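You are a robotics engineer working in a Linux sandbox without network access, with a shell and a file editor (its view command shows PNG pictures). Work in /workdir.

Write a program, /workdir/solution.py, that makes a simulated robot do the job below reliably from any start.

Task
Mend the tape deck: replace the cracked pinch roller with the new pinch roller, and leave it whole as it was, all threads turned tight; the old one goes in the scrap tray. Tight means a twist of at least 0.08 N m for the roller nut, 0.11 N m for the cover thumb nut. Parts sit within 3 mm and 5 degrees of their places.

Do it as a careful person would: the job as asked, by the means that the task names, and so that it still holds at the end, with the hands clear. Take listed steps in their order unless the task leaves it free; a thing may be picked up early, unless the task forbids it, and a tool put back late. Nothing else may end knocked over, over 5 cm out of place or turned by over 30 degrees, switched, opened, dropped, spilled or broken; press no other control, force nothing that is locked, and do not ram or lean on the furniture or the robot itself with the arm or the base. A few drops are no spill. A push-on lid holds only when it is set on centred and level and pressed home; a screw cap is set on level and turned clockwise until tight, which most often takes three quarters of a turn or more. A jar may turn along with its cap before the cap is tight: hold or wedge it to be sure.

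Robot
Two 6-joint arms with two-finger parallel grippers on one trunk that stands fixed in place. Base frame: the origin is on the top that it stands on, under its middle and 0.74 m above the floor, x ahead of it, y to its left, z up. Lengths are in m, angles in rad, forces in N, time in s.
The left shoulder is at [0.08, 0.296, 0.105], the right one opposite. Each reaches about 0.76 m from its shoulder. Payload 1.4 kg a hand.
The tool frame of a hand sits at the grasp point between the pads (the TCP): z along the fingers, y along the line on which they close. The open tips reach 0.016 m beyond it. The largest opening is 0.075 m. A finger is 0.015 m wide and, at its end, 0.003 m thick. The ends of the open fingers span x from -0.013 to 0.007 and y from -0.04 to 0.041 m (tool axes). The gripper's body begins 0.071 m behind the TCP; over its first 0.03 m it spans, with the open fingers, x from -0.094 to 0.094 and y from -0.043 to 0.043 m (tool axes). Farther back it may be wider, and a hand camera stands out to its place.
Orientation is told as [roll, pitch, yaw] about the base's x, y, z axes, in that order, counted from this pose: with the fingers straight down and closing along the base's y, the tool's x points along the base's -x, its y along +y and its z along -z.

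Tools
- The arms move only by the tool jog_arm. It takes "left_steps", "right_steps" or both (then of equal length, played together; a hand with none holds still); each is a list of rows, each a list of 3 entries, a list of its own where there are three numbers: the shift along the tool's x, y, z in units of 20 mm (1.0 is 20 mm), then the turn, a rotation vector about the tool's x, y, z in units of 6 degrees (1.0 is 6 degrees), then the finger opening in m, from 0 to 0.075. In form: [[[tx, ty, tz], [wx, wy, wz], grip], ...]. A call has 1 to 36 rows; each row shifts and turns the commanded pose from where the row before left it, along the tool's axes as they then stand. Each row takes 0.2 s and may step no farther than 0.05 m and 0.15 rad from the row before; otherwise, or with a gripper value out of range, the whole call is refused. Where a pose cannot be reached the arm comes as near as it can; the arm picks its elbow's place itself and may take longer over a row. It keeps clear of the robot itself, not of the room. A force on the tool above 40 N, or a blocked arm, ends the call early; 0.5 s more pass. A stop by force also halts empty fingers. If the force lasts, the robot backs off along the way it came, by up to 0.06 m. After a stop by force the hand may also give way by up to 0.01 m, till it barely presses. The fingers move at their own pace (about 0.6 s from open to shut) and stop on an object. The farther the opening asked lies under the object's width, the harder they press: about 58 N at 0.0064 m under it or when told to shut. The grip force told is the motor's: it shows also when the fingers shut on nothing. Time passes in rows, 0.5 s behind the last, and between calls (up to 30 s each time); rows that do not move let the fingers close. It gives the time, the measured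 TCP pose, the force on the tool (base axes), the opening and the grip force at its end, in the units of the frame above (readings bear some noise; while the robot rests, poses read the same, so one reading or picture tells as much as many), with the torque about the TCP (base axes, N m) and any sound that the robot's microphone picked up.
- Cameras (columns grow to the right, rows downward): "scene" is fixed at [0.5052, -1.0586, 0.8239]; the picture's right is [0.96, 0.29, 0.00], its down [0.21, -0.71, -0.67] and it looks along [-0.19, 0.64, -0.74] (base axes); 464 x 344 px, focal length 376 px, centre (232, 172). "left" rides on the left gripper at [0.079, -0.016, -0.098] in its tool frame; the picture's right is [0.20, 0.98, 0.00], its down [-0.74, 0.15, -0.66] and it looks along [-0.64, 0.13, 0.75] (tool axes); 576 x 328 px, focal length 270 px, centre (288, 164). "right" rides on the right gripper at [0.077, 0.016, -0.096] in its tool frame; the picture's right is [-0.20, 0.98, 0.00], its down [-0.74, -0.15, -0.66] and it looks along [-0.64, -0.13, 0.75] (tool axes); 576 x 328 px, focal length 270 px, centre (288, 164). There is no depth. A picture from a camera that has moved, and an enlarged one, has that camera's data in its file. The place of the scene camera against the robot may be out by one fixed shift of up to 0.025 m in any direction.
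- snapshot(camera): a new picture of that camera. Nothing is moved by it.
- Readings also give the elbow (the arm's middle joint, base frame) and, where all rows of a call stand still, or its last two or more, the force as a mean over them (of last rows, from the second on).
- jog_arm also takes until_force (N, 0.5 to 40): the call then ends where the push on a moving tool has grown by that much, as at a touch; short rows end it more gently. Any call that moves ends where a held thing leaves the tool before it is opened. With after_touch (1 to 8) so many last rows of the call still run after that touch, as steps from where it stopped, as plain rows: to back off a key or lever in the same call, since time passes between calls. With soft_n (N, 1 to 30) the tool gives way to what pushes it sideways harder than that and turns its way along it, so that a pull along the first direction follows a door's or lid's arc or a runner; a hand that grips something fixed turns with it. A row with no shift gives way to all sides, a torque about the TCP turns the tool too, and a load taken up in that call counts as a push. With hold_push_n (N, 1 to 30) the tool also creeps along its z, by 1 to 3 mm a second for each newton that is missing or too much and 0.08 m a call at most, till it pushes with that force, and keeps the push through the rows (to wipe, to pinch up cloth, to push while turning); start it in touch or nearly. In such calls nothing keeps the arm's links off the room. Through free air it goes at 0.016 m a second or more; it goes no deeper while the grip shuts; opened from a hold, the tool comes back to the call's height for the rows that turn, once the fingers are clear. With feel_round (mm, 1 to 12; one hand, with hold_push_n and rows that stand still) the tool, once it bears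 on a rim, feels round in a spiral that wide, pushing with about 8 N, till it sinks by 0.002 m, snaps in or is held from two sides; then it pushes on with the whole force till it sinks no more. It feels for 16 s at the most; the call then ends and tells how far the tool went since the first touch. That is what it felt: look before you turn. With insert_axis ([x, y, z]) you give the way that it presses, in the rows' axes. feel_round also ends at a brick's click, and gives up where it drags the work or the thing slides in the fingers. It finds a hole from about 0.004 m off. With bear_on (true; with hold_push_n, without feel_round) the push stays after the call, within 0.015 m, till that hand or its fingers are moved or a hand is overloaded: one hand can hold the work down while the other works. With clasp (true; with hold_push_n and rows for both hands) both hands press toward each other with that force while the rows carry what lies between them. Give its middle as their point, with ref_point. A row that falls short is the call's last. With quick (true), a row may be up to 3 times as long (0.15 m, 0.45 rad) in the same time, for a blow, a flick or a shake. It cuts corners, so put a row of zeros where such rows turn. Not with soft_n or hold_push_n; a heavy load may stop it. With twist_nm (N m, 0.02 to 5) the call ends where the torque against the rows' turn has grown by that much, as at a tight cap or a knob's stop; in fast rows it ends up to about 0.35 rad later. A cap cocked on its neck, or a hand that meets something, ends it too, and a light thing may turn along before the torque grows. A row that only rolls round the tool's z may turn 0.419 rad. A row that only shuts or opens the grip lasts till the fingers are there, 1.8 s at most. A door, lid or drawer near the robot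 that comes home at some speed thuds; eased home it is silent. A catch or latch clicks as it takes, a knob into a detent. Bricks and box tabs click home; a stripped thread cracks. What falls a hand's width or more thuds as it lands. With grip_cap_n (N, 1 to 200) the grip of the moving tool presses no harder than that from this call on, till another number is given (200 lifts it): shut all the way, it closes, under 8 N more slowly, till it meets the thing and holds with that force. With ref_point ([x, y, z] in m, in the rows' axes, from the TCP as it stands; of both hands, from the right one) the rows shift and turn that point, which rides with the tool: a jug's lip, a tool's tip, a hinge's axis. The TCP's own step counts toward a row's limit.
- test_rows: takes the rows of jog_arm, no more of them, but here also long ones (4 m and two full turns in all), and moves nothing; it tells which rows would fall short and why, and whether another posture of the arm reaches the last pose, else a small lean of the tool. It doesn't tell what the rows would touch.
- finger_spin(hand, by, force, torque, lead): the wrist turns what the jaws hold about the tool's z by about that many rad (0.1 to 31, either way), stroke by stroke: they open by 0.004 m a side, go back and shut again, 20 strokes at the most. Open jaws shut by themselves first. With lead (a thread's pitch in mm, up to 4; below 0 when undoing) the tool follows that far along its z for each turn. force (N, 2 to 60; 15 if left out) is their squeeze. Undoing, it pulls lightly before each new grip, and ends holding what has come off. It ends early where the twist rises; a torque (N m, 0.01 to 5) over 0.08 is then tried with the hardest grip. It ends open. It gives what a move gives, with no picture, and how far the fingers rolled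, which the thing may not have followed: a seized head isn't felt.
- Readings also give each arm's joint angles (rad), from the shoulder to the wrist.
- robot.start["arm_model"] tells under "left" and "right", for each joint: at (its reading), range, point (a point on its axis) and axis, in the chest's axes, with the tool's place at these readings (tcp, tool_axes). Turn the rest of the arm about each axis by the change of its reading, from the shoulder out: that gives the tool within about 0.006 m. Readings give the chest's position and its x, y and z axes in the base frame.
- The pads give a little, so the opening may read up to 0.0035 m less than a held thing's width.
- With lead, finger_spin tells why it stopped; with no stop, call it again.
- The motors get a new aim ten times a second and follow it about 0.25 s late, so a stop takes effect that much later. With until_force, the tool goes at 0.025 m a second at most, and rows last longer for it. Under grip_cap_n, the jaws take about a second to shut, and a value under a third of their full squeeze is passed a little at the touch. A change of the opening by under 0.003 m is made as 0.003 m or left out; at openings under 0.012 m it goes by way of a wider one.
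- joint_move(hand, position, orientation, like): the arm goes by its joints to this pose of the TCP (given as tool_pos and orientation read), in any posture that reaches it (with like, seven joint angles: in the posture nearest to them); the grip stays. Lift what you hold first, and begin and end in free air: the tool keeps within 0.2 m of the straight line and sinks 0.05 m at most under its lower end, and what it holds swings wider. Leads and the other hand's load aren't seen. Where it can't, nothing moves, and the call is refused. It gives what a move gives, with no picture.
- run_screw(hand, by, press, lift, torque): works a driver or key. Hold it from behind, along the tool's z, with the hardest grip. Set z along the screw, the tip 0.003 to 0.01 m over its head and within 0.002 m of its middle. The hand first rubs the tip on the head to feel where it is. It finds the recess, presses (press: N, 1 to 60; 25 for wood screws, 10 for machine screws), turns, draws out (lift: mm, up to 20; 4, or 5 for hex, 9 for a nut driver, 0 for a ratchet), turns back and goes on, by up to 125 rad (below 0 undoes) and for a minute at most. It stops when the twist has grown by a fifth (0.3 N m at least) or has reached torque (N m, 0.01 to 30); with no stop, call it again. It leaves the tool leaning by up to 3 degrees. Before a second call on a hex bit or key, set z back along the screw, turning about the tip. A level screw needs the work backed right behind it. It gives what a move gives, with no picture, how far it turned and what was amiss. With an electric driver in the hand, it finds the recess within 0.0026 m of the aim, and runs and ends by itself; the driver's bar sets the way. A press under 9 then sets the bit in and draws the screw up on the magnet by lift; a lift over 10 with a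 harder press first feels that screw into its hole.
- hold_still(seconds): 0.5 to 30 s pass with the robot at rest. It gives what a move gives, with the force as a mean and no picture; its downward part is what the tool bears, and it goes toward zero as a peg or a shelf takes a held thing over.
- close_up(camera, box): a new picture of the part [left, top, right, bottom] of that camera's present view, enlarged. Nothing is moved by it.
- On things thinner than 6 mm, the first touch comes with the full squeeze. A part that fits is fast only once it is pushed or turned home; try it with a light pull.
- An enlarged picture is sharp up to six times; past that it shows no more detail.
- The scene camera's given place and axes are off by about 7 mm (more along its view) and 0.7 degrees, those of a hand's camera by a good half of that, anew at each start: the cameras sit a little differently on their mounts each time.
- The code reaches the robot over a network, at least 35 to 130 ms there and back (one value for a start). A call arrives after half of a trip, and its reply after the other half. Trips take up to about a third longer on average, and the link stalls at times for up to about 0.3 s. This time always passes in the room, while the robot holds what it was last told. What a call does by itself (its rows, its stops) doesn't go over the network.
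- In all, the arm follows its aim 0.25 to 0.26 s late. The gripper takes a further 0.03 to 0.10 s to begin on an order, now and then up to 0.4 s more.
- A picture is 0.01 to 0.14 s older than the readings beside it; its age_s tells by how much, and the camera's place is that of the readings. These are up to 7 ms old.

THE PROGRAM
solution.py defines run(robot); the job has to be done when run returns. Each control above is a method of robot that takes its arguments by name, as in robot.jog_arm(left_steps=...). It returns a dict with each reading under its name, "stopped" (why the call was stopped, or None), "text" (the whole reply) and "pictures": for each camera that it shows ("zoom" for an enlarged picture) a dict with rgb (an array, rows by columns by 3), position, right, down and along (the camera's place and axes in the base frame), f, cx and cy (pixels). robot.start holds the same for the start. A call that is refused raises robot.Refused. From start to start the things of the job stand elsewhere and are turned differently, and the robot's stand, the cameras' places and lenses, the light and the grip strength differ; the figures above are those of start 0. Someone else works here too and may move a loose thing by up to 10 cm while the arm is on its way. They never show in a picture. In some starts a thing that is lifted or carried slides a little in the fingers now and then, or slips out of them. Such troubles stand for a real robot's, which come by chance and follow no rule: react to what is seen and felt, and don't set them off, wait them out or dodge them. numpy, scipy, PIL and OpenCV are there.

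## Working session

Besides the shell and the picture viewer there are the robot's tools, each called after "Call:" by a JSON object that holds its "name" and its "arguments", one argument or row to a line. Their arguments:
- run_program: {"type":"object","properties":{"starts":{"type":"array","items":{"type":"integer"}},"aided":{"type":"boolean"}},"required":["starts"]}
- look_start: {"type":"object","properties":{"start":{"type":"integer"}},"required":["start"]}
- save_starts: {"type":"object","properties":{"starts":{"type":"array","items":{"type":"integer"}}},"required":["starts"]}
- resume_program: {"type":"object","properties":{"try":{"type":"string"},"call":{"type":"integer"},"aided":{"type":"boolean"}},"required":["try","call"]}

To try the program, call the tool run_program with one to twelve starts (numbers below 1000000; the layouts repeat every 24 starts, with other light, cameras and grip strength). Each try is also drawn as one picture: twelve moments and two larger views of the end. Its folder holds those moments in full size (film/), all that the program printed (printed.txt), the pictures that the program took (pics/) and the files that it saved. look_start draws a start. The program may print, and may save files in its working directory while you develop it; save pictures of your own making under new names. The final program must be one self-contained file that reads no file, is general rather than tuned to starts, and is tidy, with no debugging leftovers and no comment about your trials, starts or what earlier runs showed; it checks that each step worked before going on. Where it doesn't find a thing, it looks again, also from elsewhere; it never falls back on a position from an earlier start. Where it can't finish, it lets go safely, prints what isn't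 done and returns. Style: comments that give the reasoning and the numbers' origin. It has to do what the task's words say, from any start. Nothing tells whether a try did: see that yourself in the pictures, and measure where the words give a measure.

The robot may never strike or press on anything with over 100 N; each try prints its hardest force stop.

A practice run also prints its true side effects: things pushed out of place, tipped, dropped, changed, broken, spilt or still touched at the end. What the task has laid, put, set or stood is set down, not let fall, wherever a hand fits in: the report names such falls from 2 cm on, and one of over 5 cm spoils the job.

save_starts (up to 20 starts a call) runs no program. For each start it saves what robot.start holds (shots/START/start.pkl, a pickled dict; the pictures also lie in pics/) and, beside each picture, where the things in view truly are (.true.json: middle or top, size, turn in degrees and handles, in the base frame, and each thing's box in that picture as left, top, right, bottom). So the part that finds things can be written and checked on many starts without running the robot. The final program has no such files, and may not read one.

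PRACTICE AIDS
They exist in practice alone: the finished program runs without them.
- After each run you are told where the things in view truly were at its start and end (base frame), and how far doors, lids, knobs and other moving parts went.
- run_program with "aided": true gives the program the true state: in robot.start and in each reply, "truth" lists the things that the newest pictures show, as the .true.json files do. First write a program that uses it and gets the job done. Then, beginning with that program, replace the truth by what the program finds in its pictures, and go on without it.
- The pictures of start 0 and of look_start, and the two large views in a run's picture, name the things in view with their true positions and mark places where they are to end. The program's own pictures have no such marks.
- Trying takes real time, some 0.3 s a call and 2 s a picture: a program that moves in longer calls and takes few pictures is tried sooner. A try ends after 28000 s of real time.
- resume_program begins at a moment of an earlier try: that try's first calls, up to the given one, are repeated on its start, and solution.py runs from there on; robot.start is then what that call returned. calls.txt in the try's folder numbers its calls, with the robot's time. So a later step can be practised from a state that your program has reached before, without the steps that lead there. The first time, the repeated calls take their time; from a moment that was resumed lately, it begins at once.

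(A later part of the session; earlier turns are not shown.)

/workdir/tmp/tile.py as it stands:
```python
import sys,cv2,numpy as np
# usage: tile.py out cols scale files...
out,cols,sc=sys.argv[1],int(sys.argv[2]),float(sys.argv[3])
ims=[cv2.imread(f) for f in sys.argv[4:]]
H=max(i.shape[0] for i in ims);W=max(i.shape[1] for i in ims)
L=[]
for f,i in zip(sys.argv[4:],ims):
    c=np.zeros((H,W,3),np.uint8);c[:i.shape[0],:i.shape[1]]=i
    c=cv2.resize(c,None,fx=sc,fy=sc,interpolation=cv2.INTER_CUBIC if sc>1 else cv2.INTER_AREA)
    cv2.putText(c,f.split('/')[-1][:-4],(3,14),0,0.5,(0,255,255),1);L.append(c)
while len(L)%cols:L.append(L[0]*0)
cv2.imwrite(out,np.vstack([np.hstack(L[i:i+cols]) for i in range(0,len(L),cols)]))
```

```bash
cd /workdir; ls runs; for d in runs/010*; do echo $d; cut -c1-230 $d/trace.txt; done
```

```text
002_start1
004_start12
005_start0
006_start1
006_start12
006_start2
006_start3
006_start5
006_start8
007_start1
008_start1
009_start1
010_start1
010_start2
runs/010_start1
[2 3.8s r5] fingers 0.9754098360655737 [ 82.72  17.21 -98.36]
[3 3.8s r5] fingers 0.989247311827957 [ 82.85  16.88 -98.54]
[4 3.8s r7] look 0.7868852459016393 240 [ 2.   -4.75  1.33] [ 3.08 -2.75  4.56] off [ 0.29 -0.26 -0.24 -0.27 -0.29 -0.41] corr [-0.01 -0.06 -0.04]
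[6 7.4s r11] look 0.8754208754208754 260 [-1.31  2.65  0.01] [0.29 0.48 0.01] off [ 0.   -0.07 -0.12 -3.43 -1.83 -4.73] corr [0.2  0.12 0.05]
[8 11.1s r15] look 0.9333333333333333 350 [-0.24  1.06 -0.1 ] [ 0.11  0.08 -0.1 ] off [ 0.    0.1  -0.09 -3.65 -1.85 -5.09] corr [-0.07  0.33 -0.08]
[10 13.9s r18] look 0.9912790697674418 341 [-1.53  1.58  0.27] [0.08 0.4  0.19] off [-0.01  0.1  -0.13 -3.56 -1.88 -4.59] corr [-1.08  0.86  0.18]
[12 18.5s r23] look 0.9457831325301205 157 [ 0.16 -1.29  0.33] [-0.22 -0.17  0.21] off [-0.   -0.03 -0.16 -3.35 -1.87 -4.93] corr [-0.45 -0.13  0.28]
[14 21.1s r26] look 0.9390243902439024 231 [ 1.14 -0.66  0.11] [-0.06 -0.29 -0.16] off [ 0.   -0.16 -0.14 -3.23 -1.85 -5.08] corr [ 0.3  -0.54  0.24]
[15 22.7s r27] range -86.00000000000003 166.00000000000014
[17 26.5s r32] looked 0.95 p [-69.22  -1.   152.01] yaw -85 tilt [ 0.7 -2. ] F [-0.6, -0.3, -0.7] M [-0.04, 0.0, 0.02] w 40.0 0.0
[18 28.4s r33] back p [-70.9   -1.62 127.43] yaw -86 tilt [-0.4  0.6] err [-0.9  -1.62 -1.07] F [0.0, -0.5, -0.2] M [0.02, 0.01, 0.02] w 40.0 0.0
[20 33.9s r51] 0 pulled 1.0 p [-70.76  -1.34 128.45] yaw 165 tilt [-0.7  0.5] err [-0.76 -1.34 -0.61] F [0.7, -2.1, -7.6] M [0.09, -0.17, -0.02] w 21.9 27.7
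[22 38.6s r58] back p [-69.33  -0.23 131.56] yaw -85 tilt [ 0.3 -0.5] err [ 0.67 -0.23  2.5 ] F [-0.3, -0.8, -0.3] M [0.01, 0.01, -0.01] w 35.9 0.2
[24 44.1s r76] 1 pulled 0.3 p [-69.49  -1.8  131.88] yaw 165 tilt [-0.6 -0.1] err [ 0.51 -1.8   2.26] F [-1.0, -0.4, -4.5] M [0.04, -0.16, -0.04] w 21.6 27.8
[26 48.7s r85] back p [-70.     1.16 129.91] yaw -85 tilt [ 0.6 -0.4] err [0.   1.16 0.29] F [-0.5, -0.6, -1.0] M [0.02, 0.0, -0.01] w 35.6 0.1
[28 54.2s r105] 2 pulled 0.7 p [-68.08  -1.97 130.66] yaw 165 tilt [-1.1 -0.2] err [ 1.92 -1.97  0.48] F [-0.6, -1.4, -6.4] M [0.04, -0.22, -0.06] w 21.4 27.4
[30 58.9s r112] back p [-70.14  -0.68 129.89] yaw -85 tilt [ 0.5 -0.4] err [-0.14 -0.68 -0.29] F [-1.1, -0.1, -0.5] M [0.01, 0.0, 0.06] w 36.4 0.0
[32 64.6s r133] 3 pulled 0.6 p [-69.38  -1.65 130.44] yaw 165 tilt [-1.  0.] err [ 0.62 -1.65 -0.3 ] F [-0.7, -1.4, -6.1] M [0.07, -0.16, -0.05] w 21.4 23.1
[34 69.2s r140] back p [-70.11   0.42 130.97] yaw -85 tilt [ 0.2 -0.6] err [-0.11  0.42  0.23] F [-0.8, 0.1, 0.7] M [0.01, -0.01, 0.04] w 36.4 0.0
[36 74.5s r159] 4 pulled 0.6 p [-69.16  -1.88 131.57] yaw 165 tilt [-0.9 -0.1] err [ 0.84 -1.88  0.27] F [-1.0, -2.4, -6.6] M [0.04, -0.24, -0.07] w 21.4 22.3
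[38 78.5s r164] back p [-69.28  -1.39 131.04] yaw -85 tilt [-0.1 -0.9] err [ 0.72 -1.39 -0.26] F [0.5, 0.6, 0.1] M [-0.02, -0.01, 0.04] w 36.4 0.1
[40 84.2s r184] 5 pulled 0.5 p [-70.88  -1.27 131.52] yaw 165 tilt [-0.8  0.4] err [-0.88 -1.27 -0.34] F [-0.3, -0.9, -4.0] M [0.07, -0.16, 0.0] w 21.3 21.8
[42 88.8s r190] back p [-69.54   0.56 131.56] yaw -85 tilt [ 0.1 -0.6] err [ 0.46  0.56 -0.3 ] F [-0.3, 0.5, -0.2] M [0.0, 0.01, -0.02] w 36.3 0.0
[44 94.7s r209] 6 pulled 0.8 p [-69.54  -1.66 132.41] yaw 165 tilt [-1.  0.] err [ 0.46 -1.66 -0.01] F [0.5, -1.0, -5.4] M [0.08, -0.14, -0.04] w 21.4 22.0
[46 98.7s r214] back p [-69.33  -0.5  131.93] yaw -85 tilt [-0.2 -0.8] err [ 0.67 -0.5  -0.49] F [0.1, 0.0, 0.5] M [-0.04, -0.01, 0.03] w 36.4 0.1
[48 104.4s r234] 7 pulled 0.6 p [-69.77  -1.58 132.55] yaw 165 tilt [-1.2  0.3] err [ 0.23 -1.58 -0.43] F [-0.1, -1.3, -4.9] M [0.04, -0.17, -0.08] w 21.4 22.2
[50 108.5s r239] back p [-69.87  -0.37 132.83] yaw -85 tilt [-0.3 -0.9] err [ 0.13 -0.37 -0.15] F [0.0, -0.5, 0.7] M [0.03, 0.0, 0.01] w 36.4 0.1
[52 114.2s r259] 8 pulled 3.9 p [-69.94  -0.44 136.78] yaw 165 tilt [-0.6 -0. ] err [ 0.06 -0.44  3.24] F [-0.8, -0.3, -1.1] M [0.02, -0.04, -0.03] w 21.4 22.4
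[53 114.2s r260] looked 0.94 p [-71.06   0.89 137.04] yaw 165 tilt [-0.4  0.1] F [-0.8, -0.3, -1.1] M [0.02, -0.04, -0.03] w 21.4 22.4
[53 114.2s r260] [('cover thumb nut', [0.249, -0.33, 0.125], 47.0, 2), ('cover thumb nut', [0.348, -0.43, 0.116], -45.0, 0)]
[56 122.2s r278] looked 0.96 p [-68.49  60.43  96.47] yaw 30 tilt [-0.7  0.4] F [0.8, 0.7, 0.5] M [0.01, 0.01, 0.01] w 21.4 21.9
[58 124.7s r284] down p [-69.15  61.4   86.06] yaw 30 tilt [-0.4  0.1] F [0.5, 0.1, 2.4] M [-0.04, -0.01, 0.01] w 21.4 22.0
[60 125.8s r287] looked 0.91 p [-68.75  61.74  85.89] yaw 30 tilt [-0.3 -0. ] F [0.5, 0.2, 0.4] M [0.0, 0.03, -0.02] w 40.4 0.1
[61 125.8s r287] [('cover thumb nut', [0.292, -0.288, 0.075], -88.0, 0), ('cover thumb nut', [0.348, -0.43, 0.116], -45.0, 0)]
[62 128.0s r289] STATE A
[62 128.0s r289] range -94.00000000000004 146.0000000000001
[64 133.0s r295] looked 0.93 p [ 69.27  -1.51 147.17] yaw -93 tilt [-0.6 -0.4] F [0.4, -0.1, -1.0] M [-0.05, 0.0, 0.0] w 40.4 0.0
[65 134.9s r297] back p [ 68.82  -1.35 129.05] yaw -94 tilt [-0.5  0.1] err [-1.18 -1.35  0.55] F [-0.1, -0.1, 1.2] M [0.02, 0.0, -0.01] w 40.4 0.1
[67 139.8s r315] 0 pulled 0.4 p [ 70.11  -0.79 129.43] yaw 145 tilt [-0.7  0.5] err [ 0.11 -0.79  0.39] F [0.5, -0.1, -2.0] M [0.03, -0.23, -0.03] w 21.9 27.7
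[69 144.4s r324] back p [ 69.23   1.26 128.4 ] yaw -93 tilt [0.1 0.1] err [-0.77  1.26 -0.63] F [1.0, -0.4, -1.0] M [0.04, -0.02, 0.02] w 35.9 0.1
[71 149.3s r343] 1 pulled 0.8 p [ 71.98  -1.45 129.16] yaw 145 tilt [-1.3  0.2] err [ 1.98 -1.45 -0.4 ] F [0.2, -1.6, -1.6] M [-0.02, -0.17, -0.03] w 21.4 22.8
[73 153.9s r353] back p [ 70.29   0.73 129.72] yaw -93 tilt [0.1 0. ] err [0.29 0.73 0.15] F [0.6, -0.6, 0.9] M [0.05, 0.03, 0.02] w 36.4 0.1
[75 159.2s r373] 2 pulled 0.5 p [ 71.37  -1.52 130.21] yaw 145 tilt [-1.   0.3] err [ 1.37 -1.52  0.11] F [0.0, -0.3, -2.7] M [-0.04, -0.17, -0.02] w 21.4 26.5
[77 163.8s r383] back p [ 68.8    0.98 130.3 ] yaw -93 tilt [0.2 0.2] err [-1.2   0.98  0.2 ] F [0.4, -0.3, 1.0] M [0.01, -0.01, 0.04] w 36.4 0.1
[79 168.7s r401] 3 pulled 0.5 p [ 71.57  -1.75 130.8 ] yaw 145 tilt [-1.1  0.2] err [ 1.57 -1.75  0.17] F [-0.8, -1.2, -2.5] M [-0.05, -0.28, -0.05] w 21.4 26.6
[81 173.3s r411] back p [ 69.68  -0.8  130.79] yaw -93 tilt [0.2 0.2] err [-0.32 -0.8   0.16] F [1.3, 0.4, 0.5] M [0.03, -0.02, 0.02] w 36.4 0.0
[83 178.0s r429] 4 pulled 0.6 p [ 70.94  -1.24 131.36] yaw 145 tilt [-1.   0.5] err [ 0.94 -1.24  0.2 ] F [0.8, -0.6, -1.4] M [0.01, -0.24, -0.02] w 21.4 22.4
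[85 182.6s r438] back p [ 69.67   0.07 130.47] yaw -93 tilt [0.1 0.3] err [-0.33  0.07 -0.7 ] F [-0.2, 0.3, 0.0] M [0.03, 0.01, 0.02] w 36.4 0.0
[87 187.5s r456] 5 pulled 0.5 p [ 70.87  -1.16 131.01] yaw 145 tilt [-0.9  0.4] err [ 0.87 -1.16 -0.69] F [-1.2, -0.4, -0.8] M [0.05, -0.19, -0.05] w 21.4 21.2
[89 191.6s r464] back p [ 69.74  -0.69 131.2 ] yaw -93 tilt [-0.2  0.5] err [-0.26 -0.69 -0.5 ] F [0.5, -0.9, 0.7] M [0.02, 0.02, 0.02] w 36.4 0.1
[91 196.5s r479] 6 pulled 0.5 p [ 70.14  -0.86 131.72] yaw 145 tilt [-1.   0.7] err [ 0.14 -0.86 -0.51] F [0.1, -1.8, -1.2] M [-0.09, -0.24, -0.04] w 21.5 25.5
[93 201.2s r488] back p [ 70.34   0.54 132.75] yaw -93 tilt [-0.1  0.4] err [0.34 0.54 0.51] F [0.0, 0.1, -0.6] M [0.05, -0.01, 0.0] w 36.5 0.0
[95 206.0s r504] 7 pulled 0.5 p [ 71.    -1.04 133.29] yaw 145 tilt [-0.9  0.5] err [ 1.   -1.04  0.52] F [-0.3, -2.0, -1.7] M [-0.06, -0.31, -0.04] w 22.0 28.4
[97 210.0s r512] back p [ 69.14   0.33 132.63] yaw -93 tilt [-0.1  0.5] err [-0.86  0.33 -0.14] F [0.8, -0.5, 1.9] M [0.02, 0.05, 0.06] w 36.0 0.2
[99 214.9s r529] 8 pulled 0.7 p [ 71.11  -1.03 133.29] yaw 145 tilt [-1.1  0.3] err [ 1.11 -1.03 -0.01] F [0.5, -0.7, -1.1] M [-0.01, -0.28, -0.06] w 22.0 28.1
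[101 219.5s r539] back p [ 70.28   0.34 132.74] yaw -93 tilt [-0.1  0.5] err [ 0.28  0.34 -0.56] F [1.1, -0.3, 0.1] M [0.01, 0.0, 0.01] w 36.0 0.0
[103 224.2s r555] 9 pulled 2.0 p [ 70.82  -0.79 134.76] yaw 145 tilt [-1.5  0.4] err [ 0.82 -0.79  0.93] F [0.0, -1.6, -0.5] M [-0.02, -0.03, -0.01] w 22.0 28.4
[105 228.1s r564] back p [ 69.85  -0.82 134.21] yaw -93 tilt [-0.2  0.5] err [-0.15 -0.82  0.38] F [1.1, -0.1, 0.7] M [0.02, 0.02, 0.01] w 36.0 0.1
[107 232.6s r578]    !! jog_arm {'stopped': 'stopped in row 11 (right hand): the held thing left the tool; the commanded pose is now the measured one', 'stopped in row 11 (right hand)': 'the held thing left the tool; the commanded
[107 232.6s r578] 10 pulled 7.0 p [ 74.21 -20.94 141.22] yaw 131 tilt [-5.3 -1.8] err [  4.21 -20.94   6.85] F [0.0, -0.8, -0.3] M [-0.01, 0.03, 0.05] w 20.1 0.1
[108 232.6s r579] looked 0.87 p [ 73.66 -20.63 141.28] yaw 131 tilt [-5.1 -1.7] F [0.0, -0.8, -0.3] M [-0.01, 0.03, 0.05] w 20.1 0.1
[108 232.6s r579] [('cover thumb nut', [0.292, -0.288, 0.075], -88.0, 0), ('cover thumb nut', [0.348, -0.43, 0.121], -46.0, 0)]
[111 240.3s r591] looked 0.85 p [ 88.55  28.81 124.34] yaw 14 tilt [-5.5 -3.7] F [1.4, -1.0, 15.9] M [-0.11, 0.15, -0.01] w 20.2 0.6
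[113 242.9s r599] down p [ 88.75  28.26 123.88] yaw 14 tilt [-5.  -4.7] F [0.3, 0.6, 20.8] M [-0.15, 0.17, -0.08] w 20.2 1.0
[115 243.9s r603] looked 0.77 p [ 86.47  37.11 123.14] yaw 14 tilt [-3.7 -5. ] F [1.5, 1.8, 20.7] M [-0.28, 0.28, -0.06] w 40.2 0.1
[116 243.9s r604] [('cover thumb nut', [0.292, -0.288, 0.075], -88.0, 0), ('cover thumb nut', [0.348, -0.43, 0.121], -46.0, 0)]
[117 246.0s r609] STATE B
[119 248.3s r613] looked 0.72 p [  6.94  -0.48 146.29] yaw -15 tilt [-4.9 -1.9] F [-0.3, 0.3, 0.1] M [-0.05, 0.02, 0.0] w 75.0 0.1
[122 253.4s r624] looked 0.53 p [ 7.35 -2.09 92.37] yaw -16 tilt [-3.9 -1.4] F [0.3, -0.2, 1.1] M [0.02, 0.01, -0.03] w 75.0 0.0
[124 255.3s r631] looked 0.47 p [ 9.    1.42 92.12] yaw -15 tilt [-2.8 -1.8] F [1.9, 1.1, -0.1] M [-0.03, 0.06, 0.37] w 65.3 22.8
[126 258.9s r641] looked 1.00 p [  9.13  -0.4  154.12] yaw -16 tilt [-4.4 -2.4] F [-1.1, -0.1, -0.6] M [0.04, 0.0, 0.02] w 58.5 22.2
[126 258.9s r641] [('head cover', [0.299, -0.381, 0.141], -55.0, 2), ('cover thumb nut', [0.292, -0.288, 0.075], -88.0, 0), ('cover thumb nut', [0.34, -0.435, 0.17], -55.0, 2)]
[127 262.9s r653]    !! jog_arm {'right hand out of reach, approached as far as the arm can': 'row 16 (row 16: joint 4 at its end (1 is at the shoulder); short by 0.004 m and 0.052 rad)'}
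[128 262.9s r654] looked 0.95 p [ 35.76 109.88 133.69] yaw 57 tilt [-5.2 -4.1] F [-3.4, -0.4, -2.2] M [-0.04, 0.03, -0.02] w 58.2 20.1
[129 265.1s r660] down p [ 39.6  112.77 112.98] yaw 59 tilt [-4.2 -4.1] F [-0.8, 0.1, -1.4] M [-0.04, -0.01, 0.0] w 58.2 22.0
[131 267.2s r664]    !! jog_arm {'right hand out of reach, approached as far as the arm can': 'row 2 (row 2: joint 4 at its end (1 is at the shoulder); short by 0.011 m and 0.017 rad)'}
[132 267.2s r665] looked 0.94 p [ 39.46 115.49 134.15] yaw 59 tilt [-3.5 -4.8] F [-2.4, 0.0, -2.1] M [0.01, -0.03, -0.03] w 75.0 0.0
[132 267.2s r665] STATE C
[134 269.8s r668] looked 0.98 p [-28.21   8.14 144.15] yaw 60 tilt [-3.6 -2.5] F [0.5, 0.6, 1.6] M [-0.05, -0.02, 0.0] w 75.0 0.1
[138 271.7s r671] looked 0.95 p [ -4.23 -12.86 138.61] yaw 59 tilt [-3.8 -1.6] F [-1.5, -0.3, -0.1] M [-0.01, 0.01, -0.01] w 75.0 0.1
[142 274.6s r676] looked 0.92 p [ -2.25  -9.87 139.94] yaw 104 tilt [-3.3 -2. ] F [1.2, -0.8, 0.2] M [0.0, 0.01, -0.01] w 75.0 0.1
[146 278.9s r682] looked 0.87 p [ -1.34 -11.38 139.31] yaw 16 tilt [-3.2 -2.2] F [-1.1, 0.7, -0.9] M [0.0, -0.04, -0.01] w 75.0 0.1
[150 282.0s r687] looked 0.93 p [  1.73  -6.04 142.55] yaw -29 tilt [-3.4 -3. ] F [1.1, 0.5, 0.8] M [-0.04, 0.0, -0.01] w 75.0 0.0
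[154 285.1s r691] looked 0.81 p [  1.33  -8.52 143.19] yaw -74 tilt [-3.6 -3.2] F [-0.1, -0.8, 0.2] M [-0.01, -0.03, 0.03] w 75.0 0.1
[157 287.0s r694]    !! jog_arm {'right hand out of reach, approached as far as the arm can': 'row 4 (row 4: joint 6 at its end (1 is at the shoulder); short by 0.001 m and 0.105 rad)'}
[158 287.0s r694] looked 0.82 p [  2.65 -10.76 143.55] yaw -94 tilt [-3.2 -3.4] F [1.5, -0.1, 0.8] M [-0.03, 0.0, 0.01] w 75.0 0.1
[162 291.2s r700] looked 0.92 p [-59.87   0.01 142.18] yaw -10 tilt [-1.8 -3.7] F [-0.1, 1.2, 0.5] M [0.02, 0.03, -0.02] w 75.0 0.0
[166 295.4s r705] looked 0.93 p [ -8.34 -47.09 144.05] yaw 80 tilt [-2.2 -2.5] F [0.8, 0.1, 0.2] M [-0.01, -0.01, -0.04] w 75.0 0.0
[170 298.5s r710] looked 0.91 p [-33.66  -8.3  139.28] yaw 31 tilt [-2.9 -2.1] F [0.4, -0.4, 0.5] M [0.03, -0.02, 0.06] w 75.0 0.2
runs/010_start2
[2 3.8s r4] fingers 0.9836065573770492 [ 78.81  16.63 -95.7 ]
[3 3.8s r5] fingers 1.0 [ 78.85  16.69 -95.89]
[4 3.8s r6] look 0.8913738019169329 279 [-0.53 -1.75 -0.97] [-3.31 -0.04  0.91] off [ 0.32  0.35  0.32  0.65  2.63 -0.27] corr [-0.01  0.02 -0.02]
[6 6.9s r9] look 0.8610169491525423 254 [-0.32 -1.36 -0.05] [-0.27 -0.1  -0.14] off [0.   0.22 0.05 1.03 3.18 0.85] corr [-0.27 -0.04  0.09]
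[8 10.5s r12] look 0.9418282548476454 340 [0.99 1.35 0.14] [ 0.2  -0.21 -0.15] off [-0.    0.25  0.05  0.91  3.27  0.3 ] corr [0.2  0.25 0.1 ]
[10 13.1s r15] look 0.9628482972136223 311 [-0.99  1.34  0.09] [0.14 0.3  0.22] off [0.   0.21 0.05 0.96 3.23 0.77] corr [-0.42  0.6   0.12]
[12 17.7s r20] look 0.9629629629629629 156 [-0.47 -1.44 -0.69] [-0.07  0.34  0.14] off [0.   0.29 0.01 1.   3.22 0.48] corr [-0.57 -0.32 -0.38]
[14 20.1s r23] look 0.9453781512605042 225 [1.09 0.34 1.57] [-0.15 -0.35 -0.05] off [ 0.    0.17 -0.07  1.21  3.21  0.36] corr [0.18 0.08 0.93]
[15 21.7s r24] range -94.00000000000004 162.0000000000001
[17 25.6s r28] looked 0.98 p [-71.1   -0.23 149.55] yaw -93 tilt [ 0.3 -0.3] F [-0.6, 0.5, 0.5] M [-0.05, 0.01, 0.03] w 40.0 0.0
[18 27.4s r29] back p [-71.17  -0.44 128.93] yaw -93 tilt [-0.   0.4] err [-1.17 -0.44  0.43] F [0.7, -0.2, -0.3] M [-0.01, 0.02, 0.03] w 40.0 0.1
[20 32.8s r47] 0 pulled -0.1 p [-70.55  -1.55 128.78] yaw 161 tilt [-0.9  0.7] err [-0.55 -1.55 -0.29] F [0.2, -0.9, -5.8] M [-0.04, -0.12, -0.03] w 22.1 20.3
[22 36.8s r54] back p [-68.6   -0.75 130.28] yaw -93 tilt [ 0.7 -0.2] err [ 1.4  -0.75  1.21] F [-0.7, -0.4, -0.1] M [-0.01, 0.0, 0.01] w 36.1 0.1
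[24 42.2s r72] 1 pulled -0.5 p [-71.21  -1.09 129.82] yaw 161 tilt [-0.6  0.9] err [-1.21 -1.09  0.18] F [0.3, 0.5, -6.5] M [-0.01, -0.09, -0.03] w 21.4 17.2
[26 46.8s r78] back p [-69.56  -0.34 129.96] yaw -93 tilt [ 0.8 -0.3] err [ 0.44 -0.34  0.32] F [-0.6, 0.0, -0.9] M [-0.01, -0.01, -0.01] w 36.4 0.0
[28 52.2s r98] 2 pulled -0.1 p [-70.55  -1.24 129.89] yaw 161 tilt [-0.5  0.9] err [-0.55 -1.24 -0.32] F [-0.1, -0.6, -7.2] M [0.0, -0.12, -0.04] w 21.6 14.0
[30 56.2s r103] back p [-69.53   0.07 130.68] yaw -92 tilt [ 0.7 -0.3] err [0.47 0.07 0.47] F [0.2, -0.9, -0.4] M [-0.01, -0.01, 0.05] w 35.6 0.0
[32 61.6s r123] 3 pulled -0.3 p [-69.98  -1.5  130.33] yaw 161 tilt [-0.7  0.9] err [ 0.02 -1.5  -0.44] F [-1.1, -0.8, -5.7] M [0.06, -0.12, -0.01] w 21.6 14.9
[34 66.2s r129] back p [-69.2   -0.13 129.96] yaw -92 tilt [ 0.7 -0.3] err [ 0.8  -0.13 -0.81] F [-0.1, 1.0, 0.6] M [0.02, -0.03, 0.02] w 35.6 0.0
[36 71.6s r148] 4 pulled -0.0 p [-70.05  -1.29 129.92] yaw 161 tilt [-0.7  1. ] err [-0.05 -1.29 -1.42] F [0.0, -0.8, -5.9] M [-0.02, -0.14, -0.05] w 21.6 15.0
[38 75.6s r152] back p [-69.62  -0.56 131.45] yaw -92 tilt [ 0.8 -0.5] err [ 0.38 -0.56  0.11] F [0.0, 0.4, 0.2] M [0.01, 0.0, 0.02] w 35.6 0.1
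[40 81.1s r170] 5 pulled 0.0 p [-70.56  -1.24 131.48] yaw 161 tilt [-0.5  1. ] err [-0.56 -1.24 -0.43] F [-0.5, -1.5, -6.6] M [0.09, -0.16, -0.05] w 21.6 15.1
[42 85.1s r176] back p [-68.83  -0.39 131.64] yaw -92 tilt [ 0.9 -0.2] err [ 1.17 -0.39 -0.27] F [-0.3, -0.7, -0.2] M [-0.01, -0.02, 0.03] w 35.6 0.2
[44 90.5s r195] 6 pulled -0.4 p [-70.15  -1.48 131.21] yaw 162 tilt [-0.4  1.5] err [-0.15 -1.48 -1.27] F [-0.3, -1.0, -6.7] M [0.05, -0.11, -0.07] w 21.6 14.7
[46 94.6s r199] back p [-68.34  -0.17 132.84] yaw -92 tilt [ 0.9 -0.3] err [ 1.66 -0.17  0.36] F [0.1, -0.1, 1.3] M [-0.04, -0.01, -0.01] w 35.6 0.0
[48 100.1s r217] 7 pulled -0.6 p [-69.33  -1.75 132.23] yaw 162 tilt [-0.4  1.3] err [ 0.67 -1.75 -0.83] F [-0.3, 1.0, -4.8] M [0.0, -0.16, -0.05] w 21.6 14.8
[50 104.1s r222] back p [-69.24  -0.26 132.54] yaw -92 tilt [ 0.9 -0.2] err [ 0.76 -0.26 -0.51] F [0.2, -0.8, 0.0] M [-0.07, -0.02, 0.06] w 35.6 0.1
[52 109.5s r242] 8 pulled 3.2 p [-69.02  -1.14 135.75] yaw 162 tilt [-0.   1.2] err [ 0.98 -1.14  2.13] F [1.5, 0.7, -0.9] M [0.04, 0.0, -0.04] w 21.6 15.0
[53 109.5s r242] looked 0.93 p [-69.54   0.26 136.03] yaw 162 tilt [0.2 1.1] F [1.5, 0.7, -0.9] M [0.04, 0.0, -0.04] w 21.6 15.0
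[53 109.5s r242] [('cover thumb nut', [0.249, -0.331, 0.125], 45.0, 1), ('cover thumb nut', [0.348, -0.43, 0.117], -29.0, 0)]
[56 117.3s r257] looked 0.97 p [-63.76  60.82  98.16] yaw 30 tilt [-0.   0.4] F [0.0, -0.5, -0.2] M [0.0, 0.0, 0.03] w 21.6 15.2
[58 119.7s r262] down p [-65.3   61.75  85.31] yaw 30 tilt [0.1 0.1] F [0.2, -1.1, 1.2] M [-0.01, 0.01, 0.02] w 21.6 14.9
[60 120.7s r265] looked 0.88 p [-65.18  61.7   85.36] yaw 30 tilt [0.1 0. ] F [-0.7, -0.2, 0.5] M [0.01, 0.06, 0.01] w 39.5 0.1
[61 120.7s r265] [('cover thumb nut', [0.295, -0.291, 0.075], -86.0, 0), ('cover thumb nut', [0.348, -0.43, 0.117], -29.0, 0)]
[62 122.7s r267] STATE A
[62 122.7s r267] range -102.00000000000006 142.00000000000009
[64 127.8s r273] looked 0.92 p [ 72.56  -2.89 145.92] yaw -101 tilt [-0.3  0.5] F [-0.9, -0.3, -0.1] M [-0.02, -0.04, 0.05] w 39.5 0.2
[65 129.7s r276] back p [ 71.64  -2.39 126.46] yaw -102 tilt [-0.3  0.9] err [ 1.64 -2.39 -2.04] F [0.4, -1.4, 0.2] M [0.03, 0.01, 0.04] w 39.5 0.5
[67 134.4s r295] 0 pulled 1.2 p [ 70.69  -1.78 127.69] yaw 141 tilt [-0.5  1.7] err [ 0.69 -1.78 -1.35] F [-0.6, -0.2, -2.2] M [-0.02, -0.16, -0.04] w 21.6 15.5
[69 138.4s r305] back p [ 72.42  -1.14 127.63] yaw -101 tilt [0.3 0.4] err [ 2.42 -1.14 -1.41] F [-0.2, 0.2, 0.2] M [0.01, 0.01, 0.01] w 35.6 0.0
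[71 143.0s r323] 1 pulled 0.1 p [ 69.92  -1.03 127.76] yaw 141 tilt [-0.3  1.7] err [-0.08 -1.03 -1.82] F [-1.0, 0.3, -2.0] M [-0.03, -0.17, -0.03] w 21.6 14.9
[73 147.6s r332] back p [ 71.31  -0.34 129.95] yaw -101 tilt [0.1 0.3] err [ 1.31 -0.34  0.37] F [0.0, 0.0, 1.0] M [0.02, -0.02, 0.05] w 36.5 0.0
[75 152.2s r349] 2 pulled -0.2 p [ 70.31  -1.73 129.74] yaw 141 tilt [-0.3  1.5] err [ 0.31 -1.73 -0.38] F [-0.5, 1.0, -1.1] M [0.0, -0.15, -0.06] w 22.0 19.6
[77 156.7s r358] back p [ 69.89  -0.64 130.04] yaw -101 tilt [0.2 0.4] err [-0.11 -0.64 -0.08] F [0.5, -1.4, 0.1] M [0.01, 0.0, 0.02] w 36.0 0.1
[79 161.4s r375] 3 pulled -0.2 p [ 70.26  -1.1  129.88] yaw 141 tilt [-0.4  1.6] err [ 0.26 -1.1  -0.79] F [-0.7, -0.6, -1.6] M [-0.04, -0.12, -0.03] w 21.6 13.0
[81 165.9s r384] back p [ 70.24  -0.42 129.93] yaw -101 tilt [0.2 0.3] err [ 0.24 -0.42 -0.74] F [1.7, -0.2, -0.1] M [-0.03, -0.02, 0.0] w 35.6 0.2
[83 170.5s r399] 4 pulled -0.1 p [ 70.53  -2.08 129.87] yaw 141 tilt [-0.4  1.4] err [ 0.53 -2.08 -1.34] F [-0.8, -0.3, -1.5] M [0.0, -0.18, -0.06] w 22.1 18.4
[85 175.2s r408] back p [ 71.24  -0.28 131.74] yaw -101 tilt [0.1 0.1] err [ 1.24 -0.28  0.53] F [0.8, -0.2, 0.2] M [-0.01, 0.02, 0.0] w 36.1 0.2
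[87 179.8s r426] 5 pulled -0.3 p [ 70.09  -1.53 131.43] yaw 141 tilt [-0.2  1.4] err [ 0.09 -1.53 -0.32] F [0.0, 1.0, -2.1] M [-0.02, -0.15, -0.03] w 21.6 15.1
[89 184.4s r433] back p [ 71.82   1.01 132.09] yaw -101 tilt [ 0.3 -0.1] err [1.82 1.01 0.34] F [1.4, -0.6, 0.7] M [0.0, 0.0, 0.02] w 35.6 0.0
[91 189.0s r448] 6 pulled -0.1 p [ 71.46  -2.54 131.96] yaw 141 tilt [-0.8  1.2] err [ 1.46 -2.54 -0.34] F [0.0, -0.4, -0.9] M [-0.06, -0.19, -0.05] w 22.1 17.6
[93 193.0s r455] back p [ 70.2    0.94 132.91] yaw -101 tilt [ 0.7 -0.4] err [0.2  0.94 0.61] F [1.2, -0.1, 0.5] M [0.02, -0.01, 0.02] w 36.1 0.0
[95 197.8s r472] 7 pulled 0.1 p [ 71.78  -2.62 133.01] yaw 141 tilt [-0.5  1.2] err [ 1.78 -2.62  0.17] F [0.3, 0.9, -0.5] M [-0.01, -0.15, -0.06] w 21.6 15.2
[97 202.4s r480] back p [ 70.01   0.99 132.93] yaw -101 tilt [ 0.5 -0.5] err [0.01 0.99 0.09] F [0.9, 0.3, 0.1] M [0.01, 0.01, 0.04] w 35.6 0.1
[99 207.0s r494] 8 pulled -0.3 p [ 71.3   -2.27 132.63] yaw 141 tilt [-0.7  1.5] err [ 1.3  -2.27 -0.75] F [-0.8, 0.0, -2.0] M [-0.02, -0.15, -0.03] w 22.1 17.4
[101 211.5s r503] back p [ 69.84   0.   132.86] yaw -101 tilt [ 0.5 -0.2] err [-0.16  0.   -0.52] F [0.6, -1.0, 0.1] M [0.01, -0.05, 0.01] w 36.1 0.1
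[103 216.1s r519] 9 pulled 0.2 p [ 70.74  -1.16 133.08] yaw 141 tilt [-0.5  1.5] err [ 0.74 -1.16 -0.84] F [0.2, -0.8, -0.5] M [0.01, -0.01, -0.04] w 22.0 19.3
[105 220.7s r527] back p [ 68.9   -1.79 133.14] yaw -101 tilt [ 0.1 -0. ] err [-1.1  -1.79 -0.79] F [1.2, -1.5, 0.9] M [-0.04, -0.01, 0.04] w 36.0 0.1
[107 225.7s r542] 10 pulled -0.3 p [ 76.39  -5.39 132.88] yaw 141 tilt [-1.5  0.3] err [ 6.39 -5.39 -1.59] F [0.2, -2.1, -1.0] M [0.01, 0.02, -0.02] w 21.6 16.9
[109 230.2s r550] back p [ 69.28  -0.75 133.97] yaw -101 tilt [-0.1 -0.1] err [-0.72 -0.75 -0.5 ] F [0.0, -1.0, 0.3] M [0.02, 0.0, 0.06] w 35.6 0.0
[111 234.9s r565] 11 pulled -1.2 p [ 74.72  -4.72 132.8 ] yaw 140 tilt [-1.5  0.6] err [ 4.72 -4.72 -2.21] F [-0.4, -1.9, -2.2] M [-0.02, -0.08, -0.12] w 22.3 18.6
[113 238.9s r572] back p [ 70.12   0.09 135.49] yaw -101 tilt [-0.2  0. ] err [0.12 0.09 0.48] F [0.6, -0.6, 1.6] M [0.02, -0.02, 0.03] w 36.3 0.2
[115 243.5s r588] 12 pulled -0.2 p [ 75.8   -4.71 135.25] yaw 141 tilt [-1.4  0.5] err [ 5.8  -4.71 -0.29] F [0.2, -1.7, -0.7] M [0.03, -0.04, -0.05] w 21.8 19.7
[117 248.1s r596] back p [ 68.72  -0.08 136.39] yaw -101 tilt [-0.2 -0.1] err [-1.28 -0.08  0.84] F [-0.5, 0.3, 0.3] M [0.04, 0.03, -0.01] w 35.8 0.0
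[119 252.7s r611] 13 pulled -0.8 p [ 77.64  -7.33 135.55] yaw 140 tilt [-1.9  0.1] err [ 7.64 -7.33 -0.54] F [1.3, -2.9, -1.4] M [0.0, -0.01, -0.15] w 21.6 13.8
[121 257.2s r619] back p [ 70.94   0.7  136.51] yaw -101 tilt [ 0.2 -0.1] err [0.94 0.7  0.42] F [1.2, 0.1, -1.4] M [-0.04, 0.03, -0.02] w 35.6 0.0
[123 261.9s r635] 14 pulled -0.5 p [ 73.39  -3.93 135.99] yaw 140 tilt [-0.9  0.8] err [ 3.39 -3.93 -0.65] F [-0.5, -0.2, -2.9] M [-0.02, 0.0, -0.25] w 22.1 17.9
[125 266.4s r643] back p [ 69.3   -0.81 135.85] yaw -101 tilt [0.1 0.2] err [-0.7  -0.81 -0.78] F [-0.7, -0.1, -0.7] M [0.0, -0.02, 0.0] w 36.1 0.1
[127 271.1s r658] 15 pulled 0.6 p [ 73.7   -3.63 136.46] yaw 140 tilt [-1.2  0.8] err [ 3.7  -3.63 -0.72] F [0.4, -1.1, -2.0] M [-0.01, -0.07, -0.19] w 22.1 17.5
[130 275.1s r666] looked 0.71 p [ 71.18  -1.14 137.39] yaw -101 tilt [0.6 0.5] F [0.9, -0.4, 0.3] M [0.03, -0.01, 0.01] w 36.1 0.0
[130 275.1s r666] [('cover thumb nut', [0.295, -0.291, 0.075], -87.0, 0), ('cover thumb nut', [0.348, -0.43, 0.121], -103.0, 0)]
[132 287.1s r697]    !! jog_arm {'stopped': 'stopped in row 33 (right hand): the force on the tool passed its limit at 60 N (the readings are from after the stop); the commanded pose is now the measured one', 'stops so far': '1, t
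[133 287.1s r698] looked 0.95 p [109.76   8.28 158.42] yaw 173 tilt [ 86.7 -20.8] F [-0.9, -0.3, 4.5] M [-0.06, 0.41, 0.05] w 35.6 0.1
[135 289.2s r706]    !! jog_arm {'right hand out of reach, approached as far as the arm can': 'row 1 (row 1: joint 4, 5, 6 at its end (1 is at the shoulder); short by 0.011 m and 0.035 rad)', 'stops so far': '1, the hardest at 60 
[135 289.2s r706] down p [109.36   7.48 162.78] yaw 173 tilt [ 86.4 -21.5] F [0.6, -0.1, 1.2] M [-0.02, 0.05, 0.06] w 35.6 0.1
[136 290.2s r709]    !! jog_arm {'stops so far': '1, the hardest at 60 N'}
[137 290.2s r710] looked 0.92 p [108.58   8.91 162.25] yaw 173 tilt [ 86.5 -20.8] F [-0.4, -1.0, 2.3] M [-0.04, 0.02, 0.08] w 39.6 0.1
[138 290.2s r711] [('cover thumb nut', [0.295, -0.291, 0.075], -86.0, 0), ('cover thumb nut', [0.348, -0.43, 0.121], 62.0, 0)]
[139 291.3s r714]    !! jog_arm {'right hand out of reach, approached as far as the arm can': 'row 1 (row 1: joint 4, 5, 6 at its end (1 is at the shoulder); short by 0.009 m and 0.017 rad)', 'stops so far': '1, the hardest at 60 
[139 291.3s r714] STATE B
[140 295.2s r722]    !! jog_arm {'right hand out of reach, approached as far as the arm can': 'row 16 (row 16: joint 4 at its end (1 is at the shoulder); short by 0.005 m and 0.14 rad)', 'stops so far': '1, the hardest at 60 N'}
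[141 295.2s r723] looked 0.79 p [ 53.68 -18.15 151.19] yaw -65 tilt [33.2 13.1] F [-0.3, 0.2, -1.1] M [0.0, -0.01, 0.02] w 74.5 0.1
[142 297.8s r728]    !! jog_arm {'stops so far': '1, the hardest at 60 N'}
[143 300.4s r737]    !! jog_arm {'stops so far': '1, the hardest at 60 N'}
[144 300.4s r738] looked 0.72 p [ 43.6   14.77 129.91] yaw -62 tilt [34.5 12.6] F [-1.2, -0.8, 3.4] M [0.09, 0.17, 0.04] w 74.6 0.3
[145 303.7s r749]    !! jog_arm {'stops so far': '1, the hardest at 60 N'}
[146 303.7s r750] looked 0.76 p [ 58.79  20.28 128.87] yaw -59 tilt [36.3  9.9] F [1.7, 0.7, 3.7] M [-0.06, 0.04, 0.07] w 20.2 24.0
[147 306.2s r756]    !! jog_arm {'right hand out of reach, approached as far as the arm can': 'row 9 (row 9: joint 4 at its end (1 is at the shoulder); short by 0.007 m and 0.017 rad)', 'stops so far': '1, the hardest at 60 N'}
[148 306.2s r757] looked 0.86 p [ 55.3  -11.26 155.95] yaw -62 tilt [30.7 11.8] F [-0.7, 2.2, -1.7] M [-0.02, -0.05, -0.01] w 20.2 23.6
[148 306.2s r757] [('head cover', [0.3, -0.381, 0.09], -45.0, 0), ('cover thumb nut', [0.295, -0.291, 0.075], -86.0, 0), ('cover thumb nut', [0.322, -0.451, 0.151], 69.0, 2)]
[149 307.5s r759]    !! jog_arm {'right hand out of reach, approached as far as the arm can': 'row 2 (row 2: joint 4 at its end (1 is at the shoulder); short by 0.009 m and 0.017 rad)', 'stops so far': '1, the hardest at 60 N'}
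[150 307.5s r760] looked 0.91 p [ 87.14  -4.52 154.31] yaw -61 tilt [30.9 11.2] F [-2.0, 1.1, -0.9] M [-0.03, -0.04, 0.01] w 20.2 23.7
[151 309.6s r763]    !! jog_arm {'stops so far': '1, the hardest at 60 N'}
[151 309.6s r763] down p [ 89.89   9.39 140.66] yaw -61 tilt [31.6 11.3] F [-0.1, 0.3, -0.1] M [0.0, -0.03, 0.0] w 20.2 24.6
[152 310.8s r765]    !! jog_arm {'stops so far': '1, the hardest at 60 N'}
[153 311.8s r766]    !! jog_arm {'right hand out of reach, approached as far as the arm can': 'row 1 (row 1: joint 4 at its end (1 is at the shoulder); short by 0.013 m and 0.017 rad)', 'stops so far': '1, the hardest at 60 N'}
[154 311.8s r766] looked 0.93 p [ 87.75   4.44 152.62] yaw -60 tilt [31.5 12. ] F [-2.6, 1.8, -0.8] M [0.02, -0.06, 0.0] w 75.0 0.0
[154 311.8s r766] STATE C
[155 312.8s r767]    !! jog_arm {'right hand out of reach, approached as far as the arm can': 'row 1 (row 1: joint 4 at its end (1 is at the shoulder); short by 0.015 m and 0.052 rad)', 'stops so far': '1, the hardest at 60 N'}
[156 312.8s r768] looked 0.93 p [ 87.58   4.46 152.84] yaw -60 tilt [31.4 12.1] F [-0.6, 1.2, -0.2] M [-0.02, -0.04, -0.02] w 75.0 0.0
[159 314.5s r770]    !! jog_arm {'stops so far': '1, the hardest at 60 N'}
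[160 314.5s r770] looked 0.93 p [ 57.64  -6.66 141.18] yaw -61 tilt [30.6 13.9] F [-0.5, 0.2, 0.4] M [0.02, -0.04, -0.01] w 75.0 0.1
[163 317.2s r774]    !! jog_arm {'stops so far': '1, the hardest at 60 N'}
[164 317.2s r774] looked 0.79 p [ 62.08  -8.74 148.05] yaw -12 tilt [29.2 11.9] F [-1.4, 1.4, -0.4] M [-0.03, 0.01, 0.0] w 75.0 0.0
[167 321.6s r779]    !! jog_arm {'stops so far': '1, the hardest at 60 N'}
[168 321.6s r780] looked 0.91 p [ 58.61  -4.88 141.87] yaw -111 tilt [31.2 11.2] F [0.9, -1.0, -0.1] M [0.01, 0.0, 0.04] w 75.0 0.0
[171 323.6s r783]    !! jog_arm {'right hand out of reach, approached as far as the arm can': 'row 5 (row 5: joint 4, 6 at its end (1 is at the shoulder); short by 0.003 m and 0.105 rad)', 'stops so far': '1, the hardest at 60 N'}
[172 323.6s r784] looked 0.79 p [ 55.13 -11.78 142.5 ] yaw -129 tilt [30.5 12. ] F [1.2, -1.7, 1.3] M [-0.04, 0.0, 0.01] w 74.9 0.1
[175 324.7s r788]    !! jog_arm {'right hand out of reach, approached as far as the arm can': 'row 1 (row 1: joint 4, 6 at its end (1 is at the shoulder); short by 0.005 m and 0.087 rad)', 'stops so far': '1, the hardest at 60 N'}
[176 324.7s r789] looked 0.79 p [ 54.98 -11.83 142.24] yaw -129 tilt [30.5 12. ] F [0.2, -0.8, 1.1] M [-0.04, 0.0, 0.04] w 75.0 0.1
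[179 325.8s r793]    !! jog_arm {'right hand out of reach, approached as far as the arm can': 'row 1 (row 1: joint 4, 6 at its end (1 is at the shoulder); short by 0.006 m and 0.087 rad)', 'stops so far': '1, the hardest at 60 N'}
[180 325.8s r793] looked 0.79 p [ 54.97 -12.56 142.29] yaw -129 tilt [30.6 12. ] F [0.6, 0.1, -0.2] M [-0.04, -0.06, 0.04] w 75.0 0.0
[183 329.8s r800]    !! jog_arm {'stops so far': '1, the hardest at 60 N'}
[184 329.8s r800] looked 0.89 p [ 12.04  13.93 173.63] yaw -38 tilt [28.5 13.2] F [-1.1, 2.6, -0.7] M [-0.05, 0.01, 0.01] w 75.0 0.0
[187 333.9s r805]    !! jog_arm {'stops so far': '1, the hardest at 60 N'}
[188 333.9s r806] looked 0.93 p [ 24.28 -37.09 135.17] yaw 45 tilt [29.9 12.8] F [1.0, -0.7, 0.6] M [0.01, 0.04, -0.03] w 75.0 0.0
[191 336.9s r809]    !! jog_arm {'stops so far': '1, the hardest at 60 N'}
[192 336.9s r809] looked 0.92 p [ 30.34   0.81 158.21] yaw 2 tilt [29.1 13. ] F [-1.8, 0.6, -0.1] M [-0.03, 0.03, 0.01] w 75.0 0.0
```

```bash
cd /workdir; ls runs/010_start1/pics | grep png | tail -34 | tr '\n' ' '; P=runs/010_start1/pics; python3 tmp/tile.py tmp/m.png 3 1.0 $(ls $P/*.png | tail -30 | head -12)
```

```text
154_right.png 156_right.png 158_right.png 163_right.png 165_right.png 166_zoom.png 167_zoom.png 169_right.png 170_zoom.png 171_zoom.png 173_right.png 174_zoom.png 175_zoom.png 177_right.png 178_zoom.png 179_zoom.png 182_right.png 183_zoom.png 184_zoom.png 186_right.png 187_zoom.png 188_zoom.png 190_right.png 191_zoom.png 192_zoom.png 194_right.png 195_zoom.png 196_zoom.png 198_right.png 199_zoom.png 200_zoom.png 203_right.png 204_zoom.png 205_zoom.png 
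```

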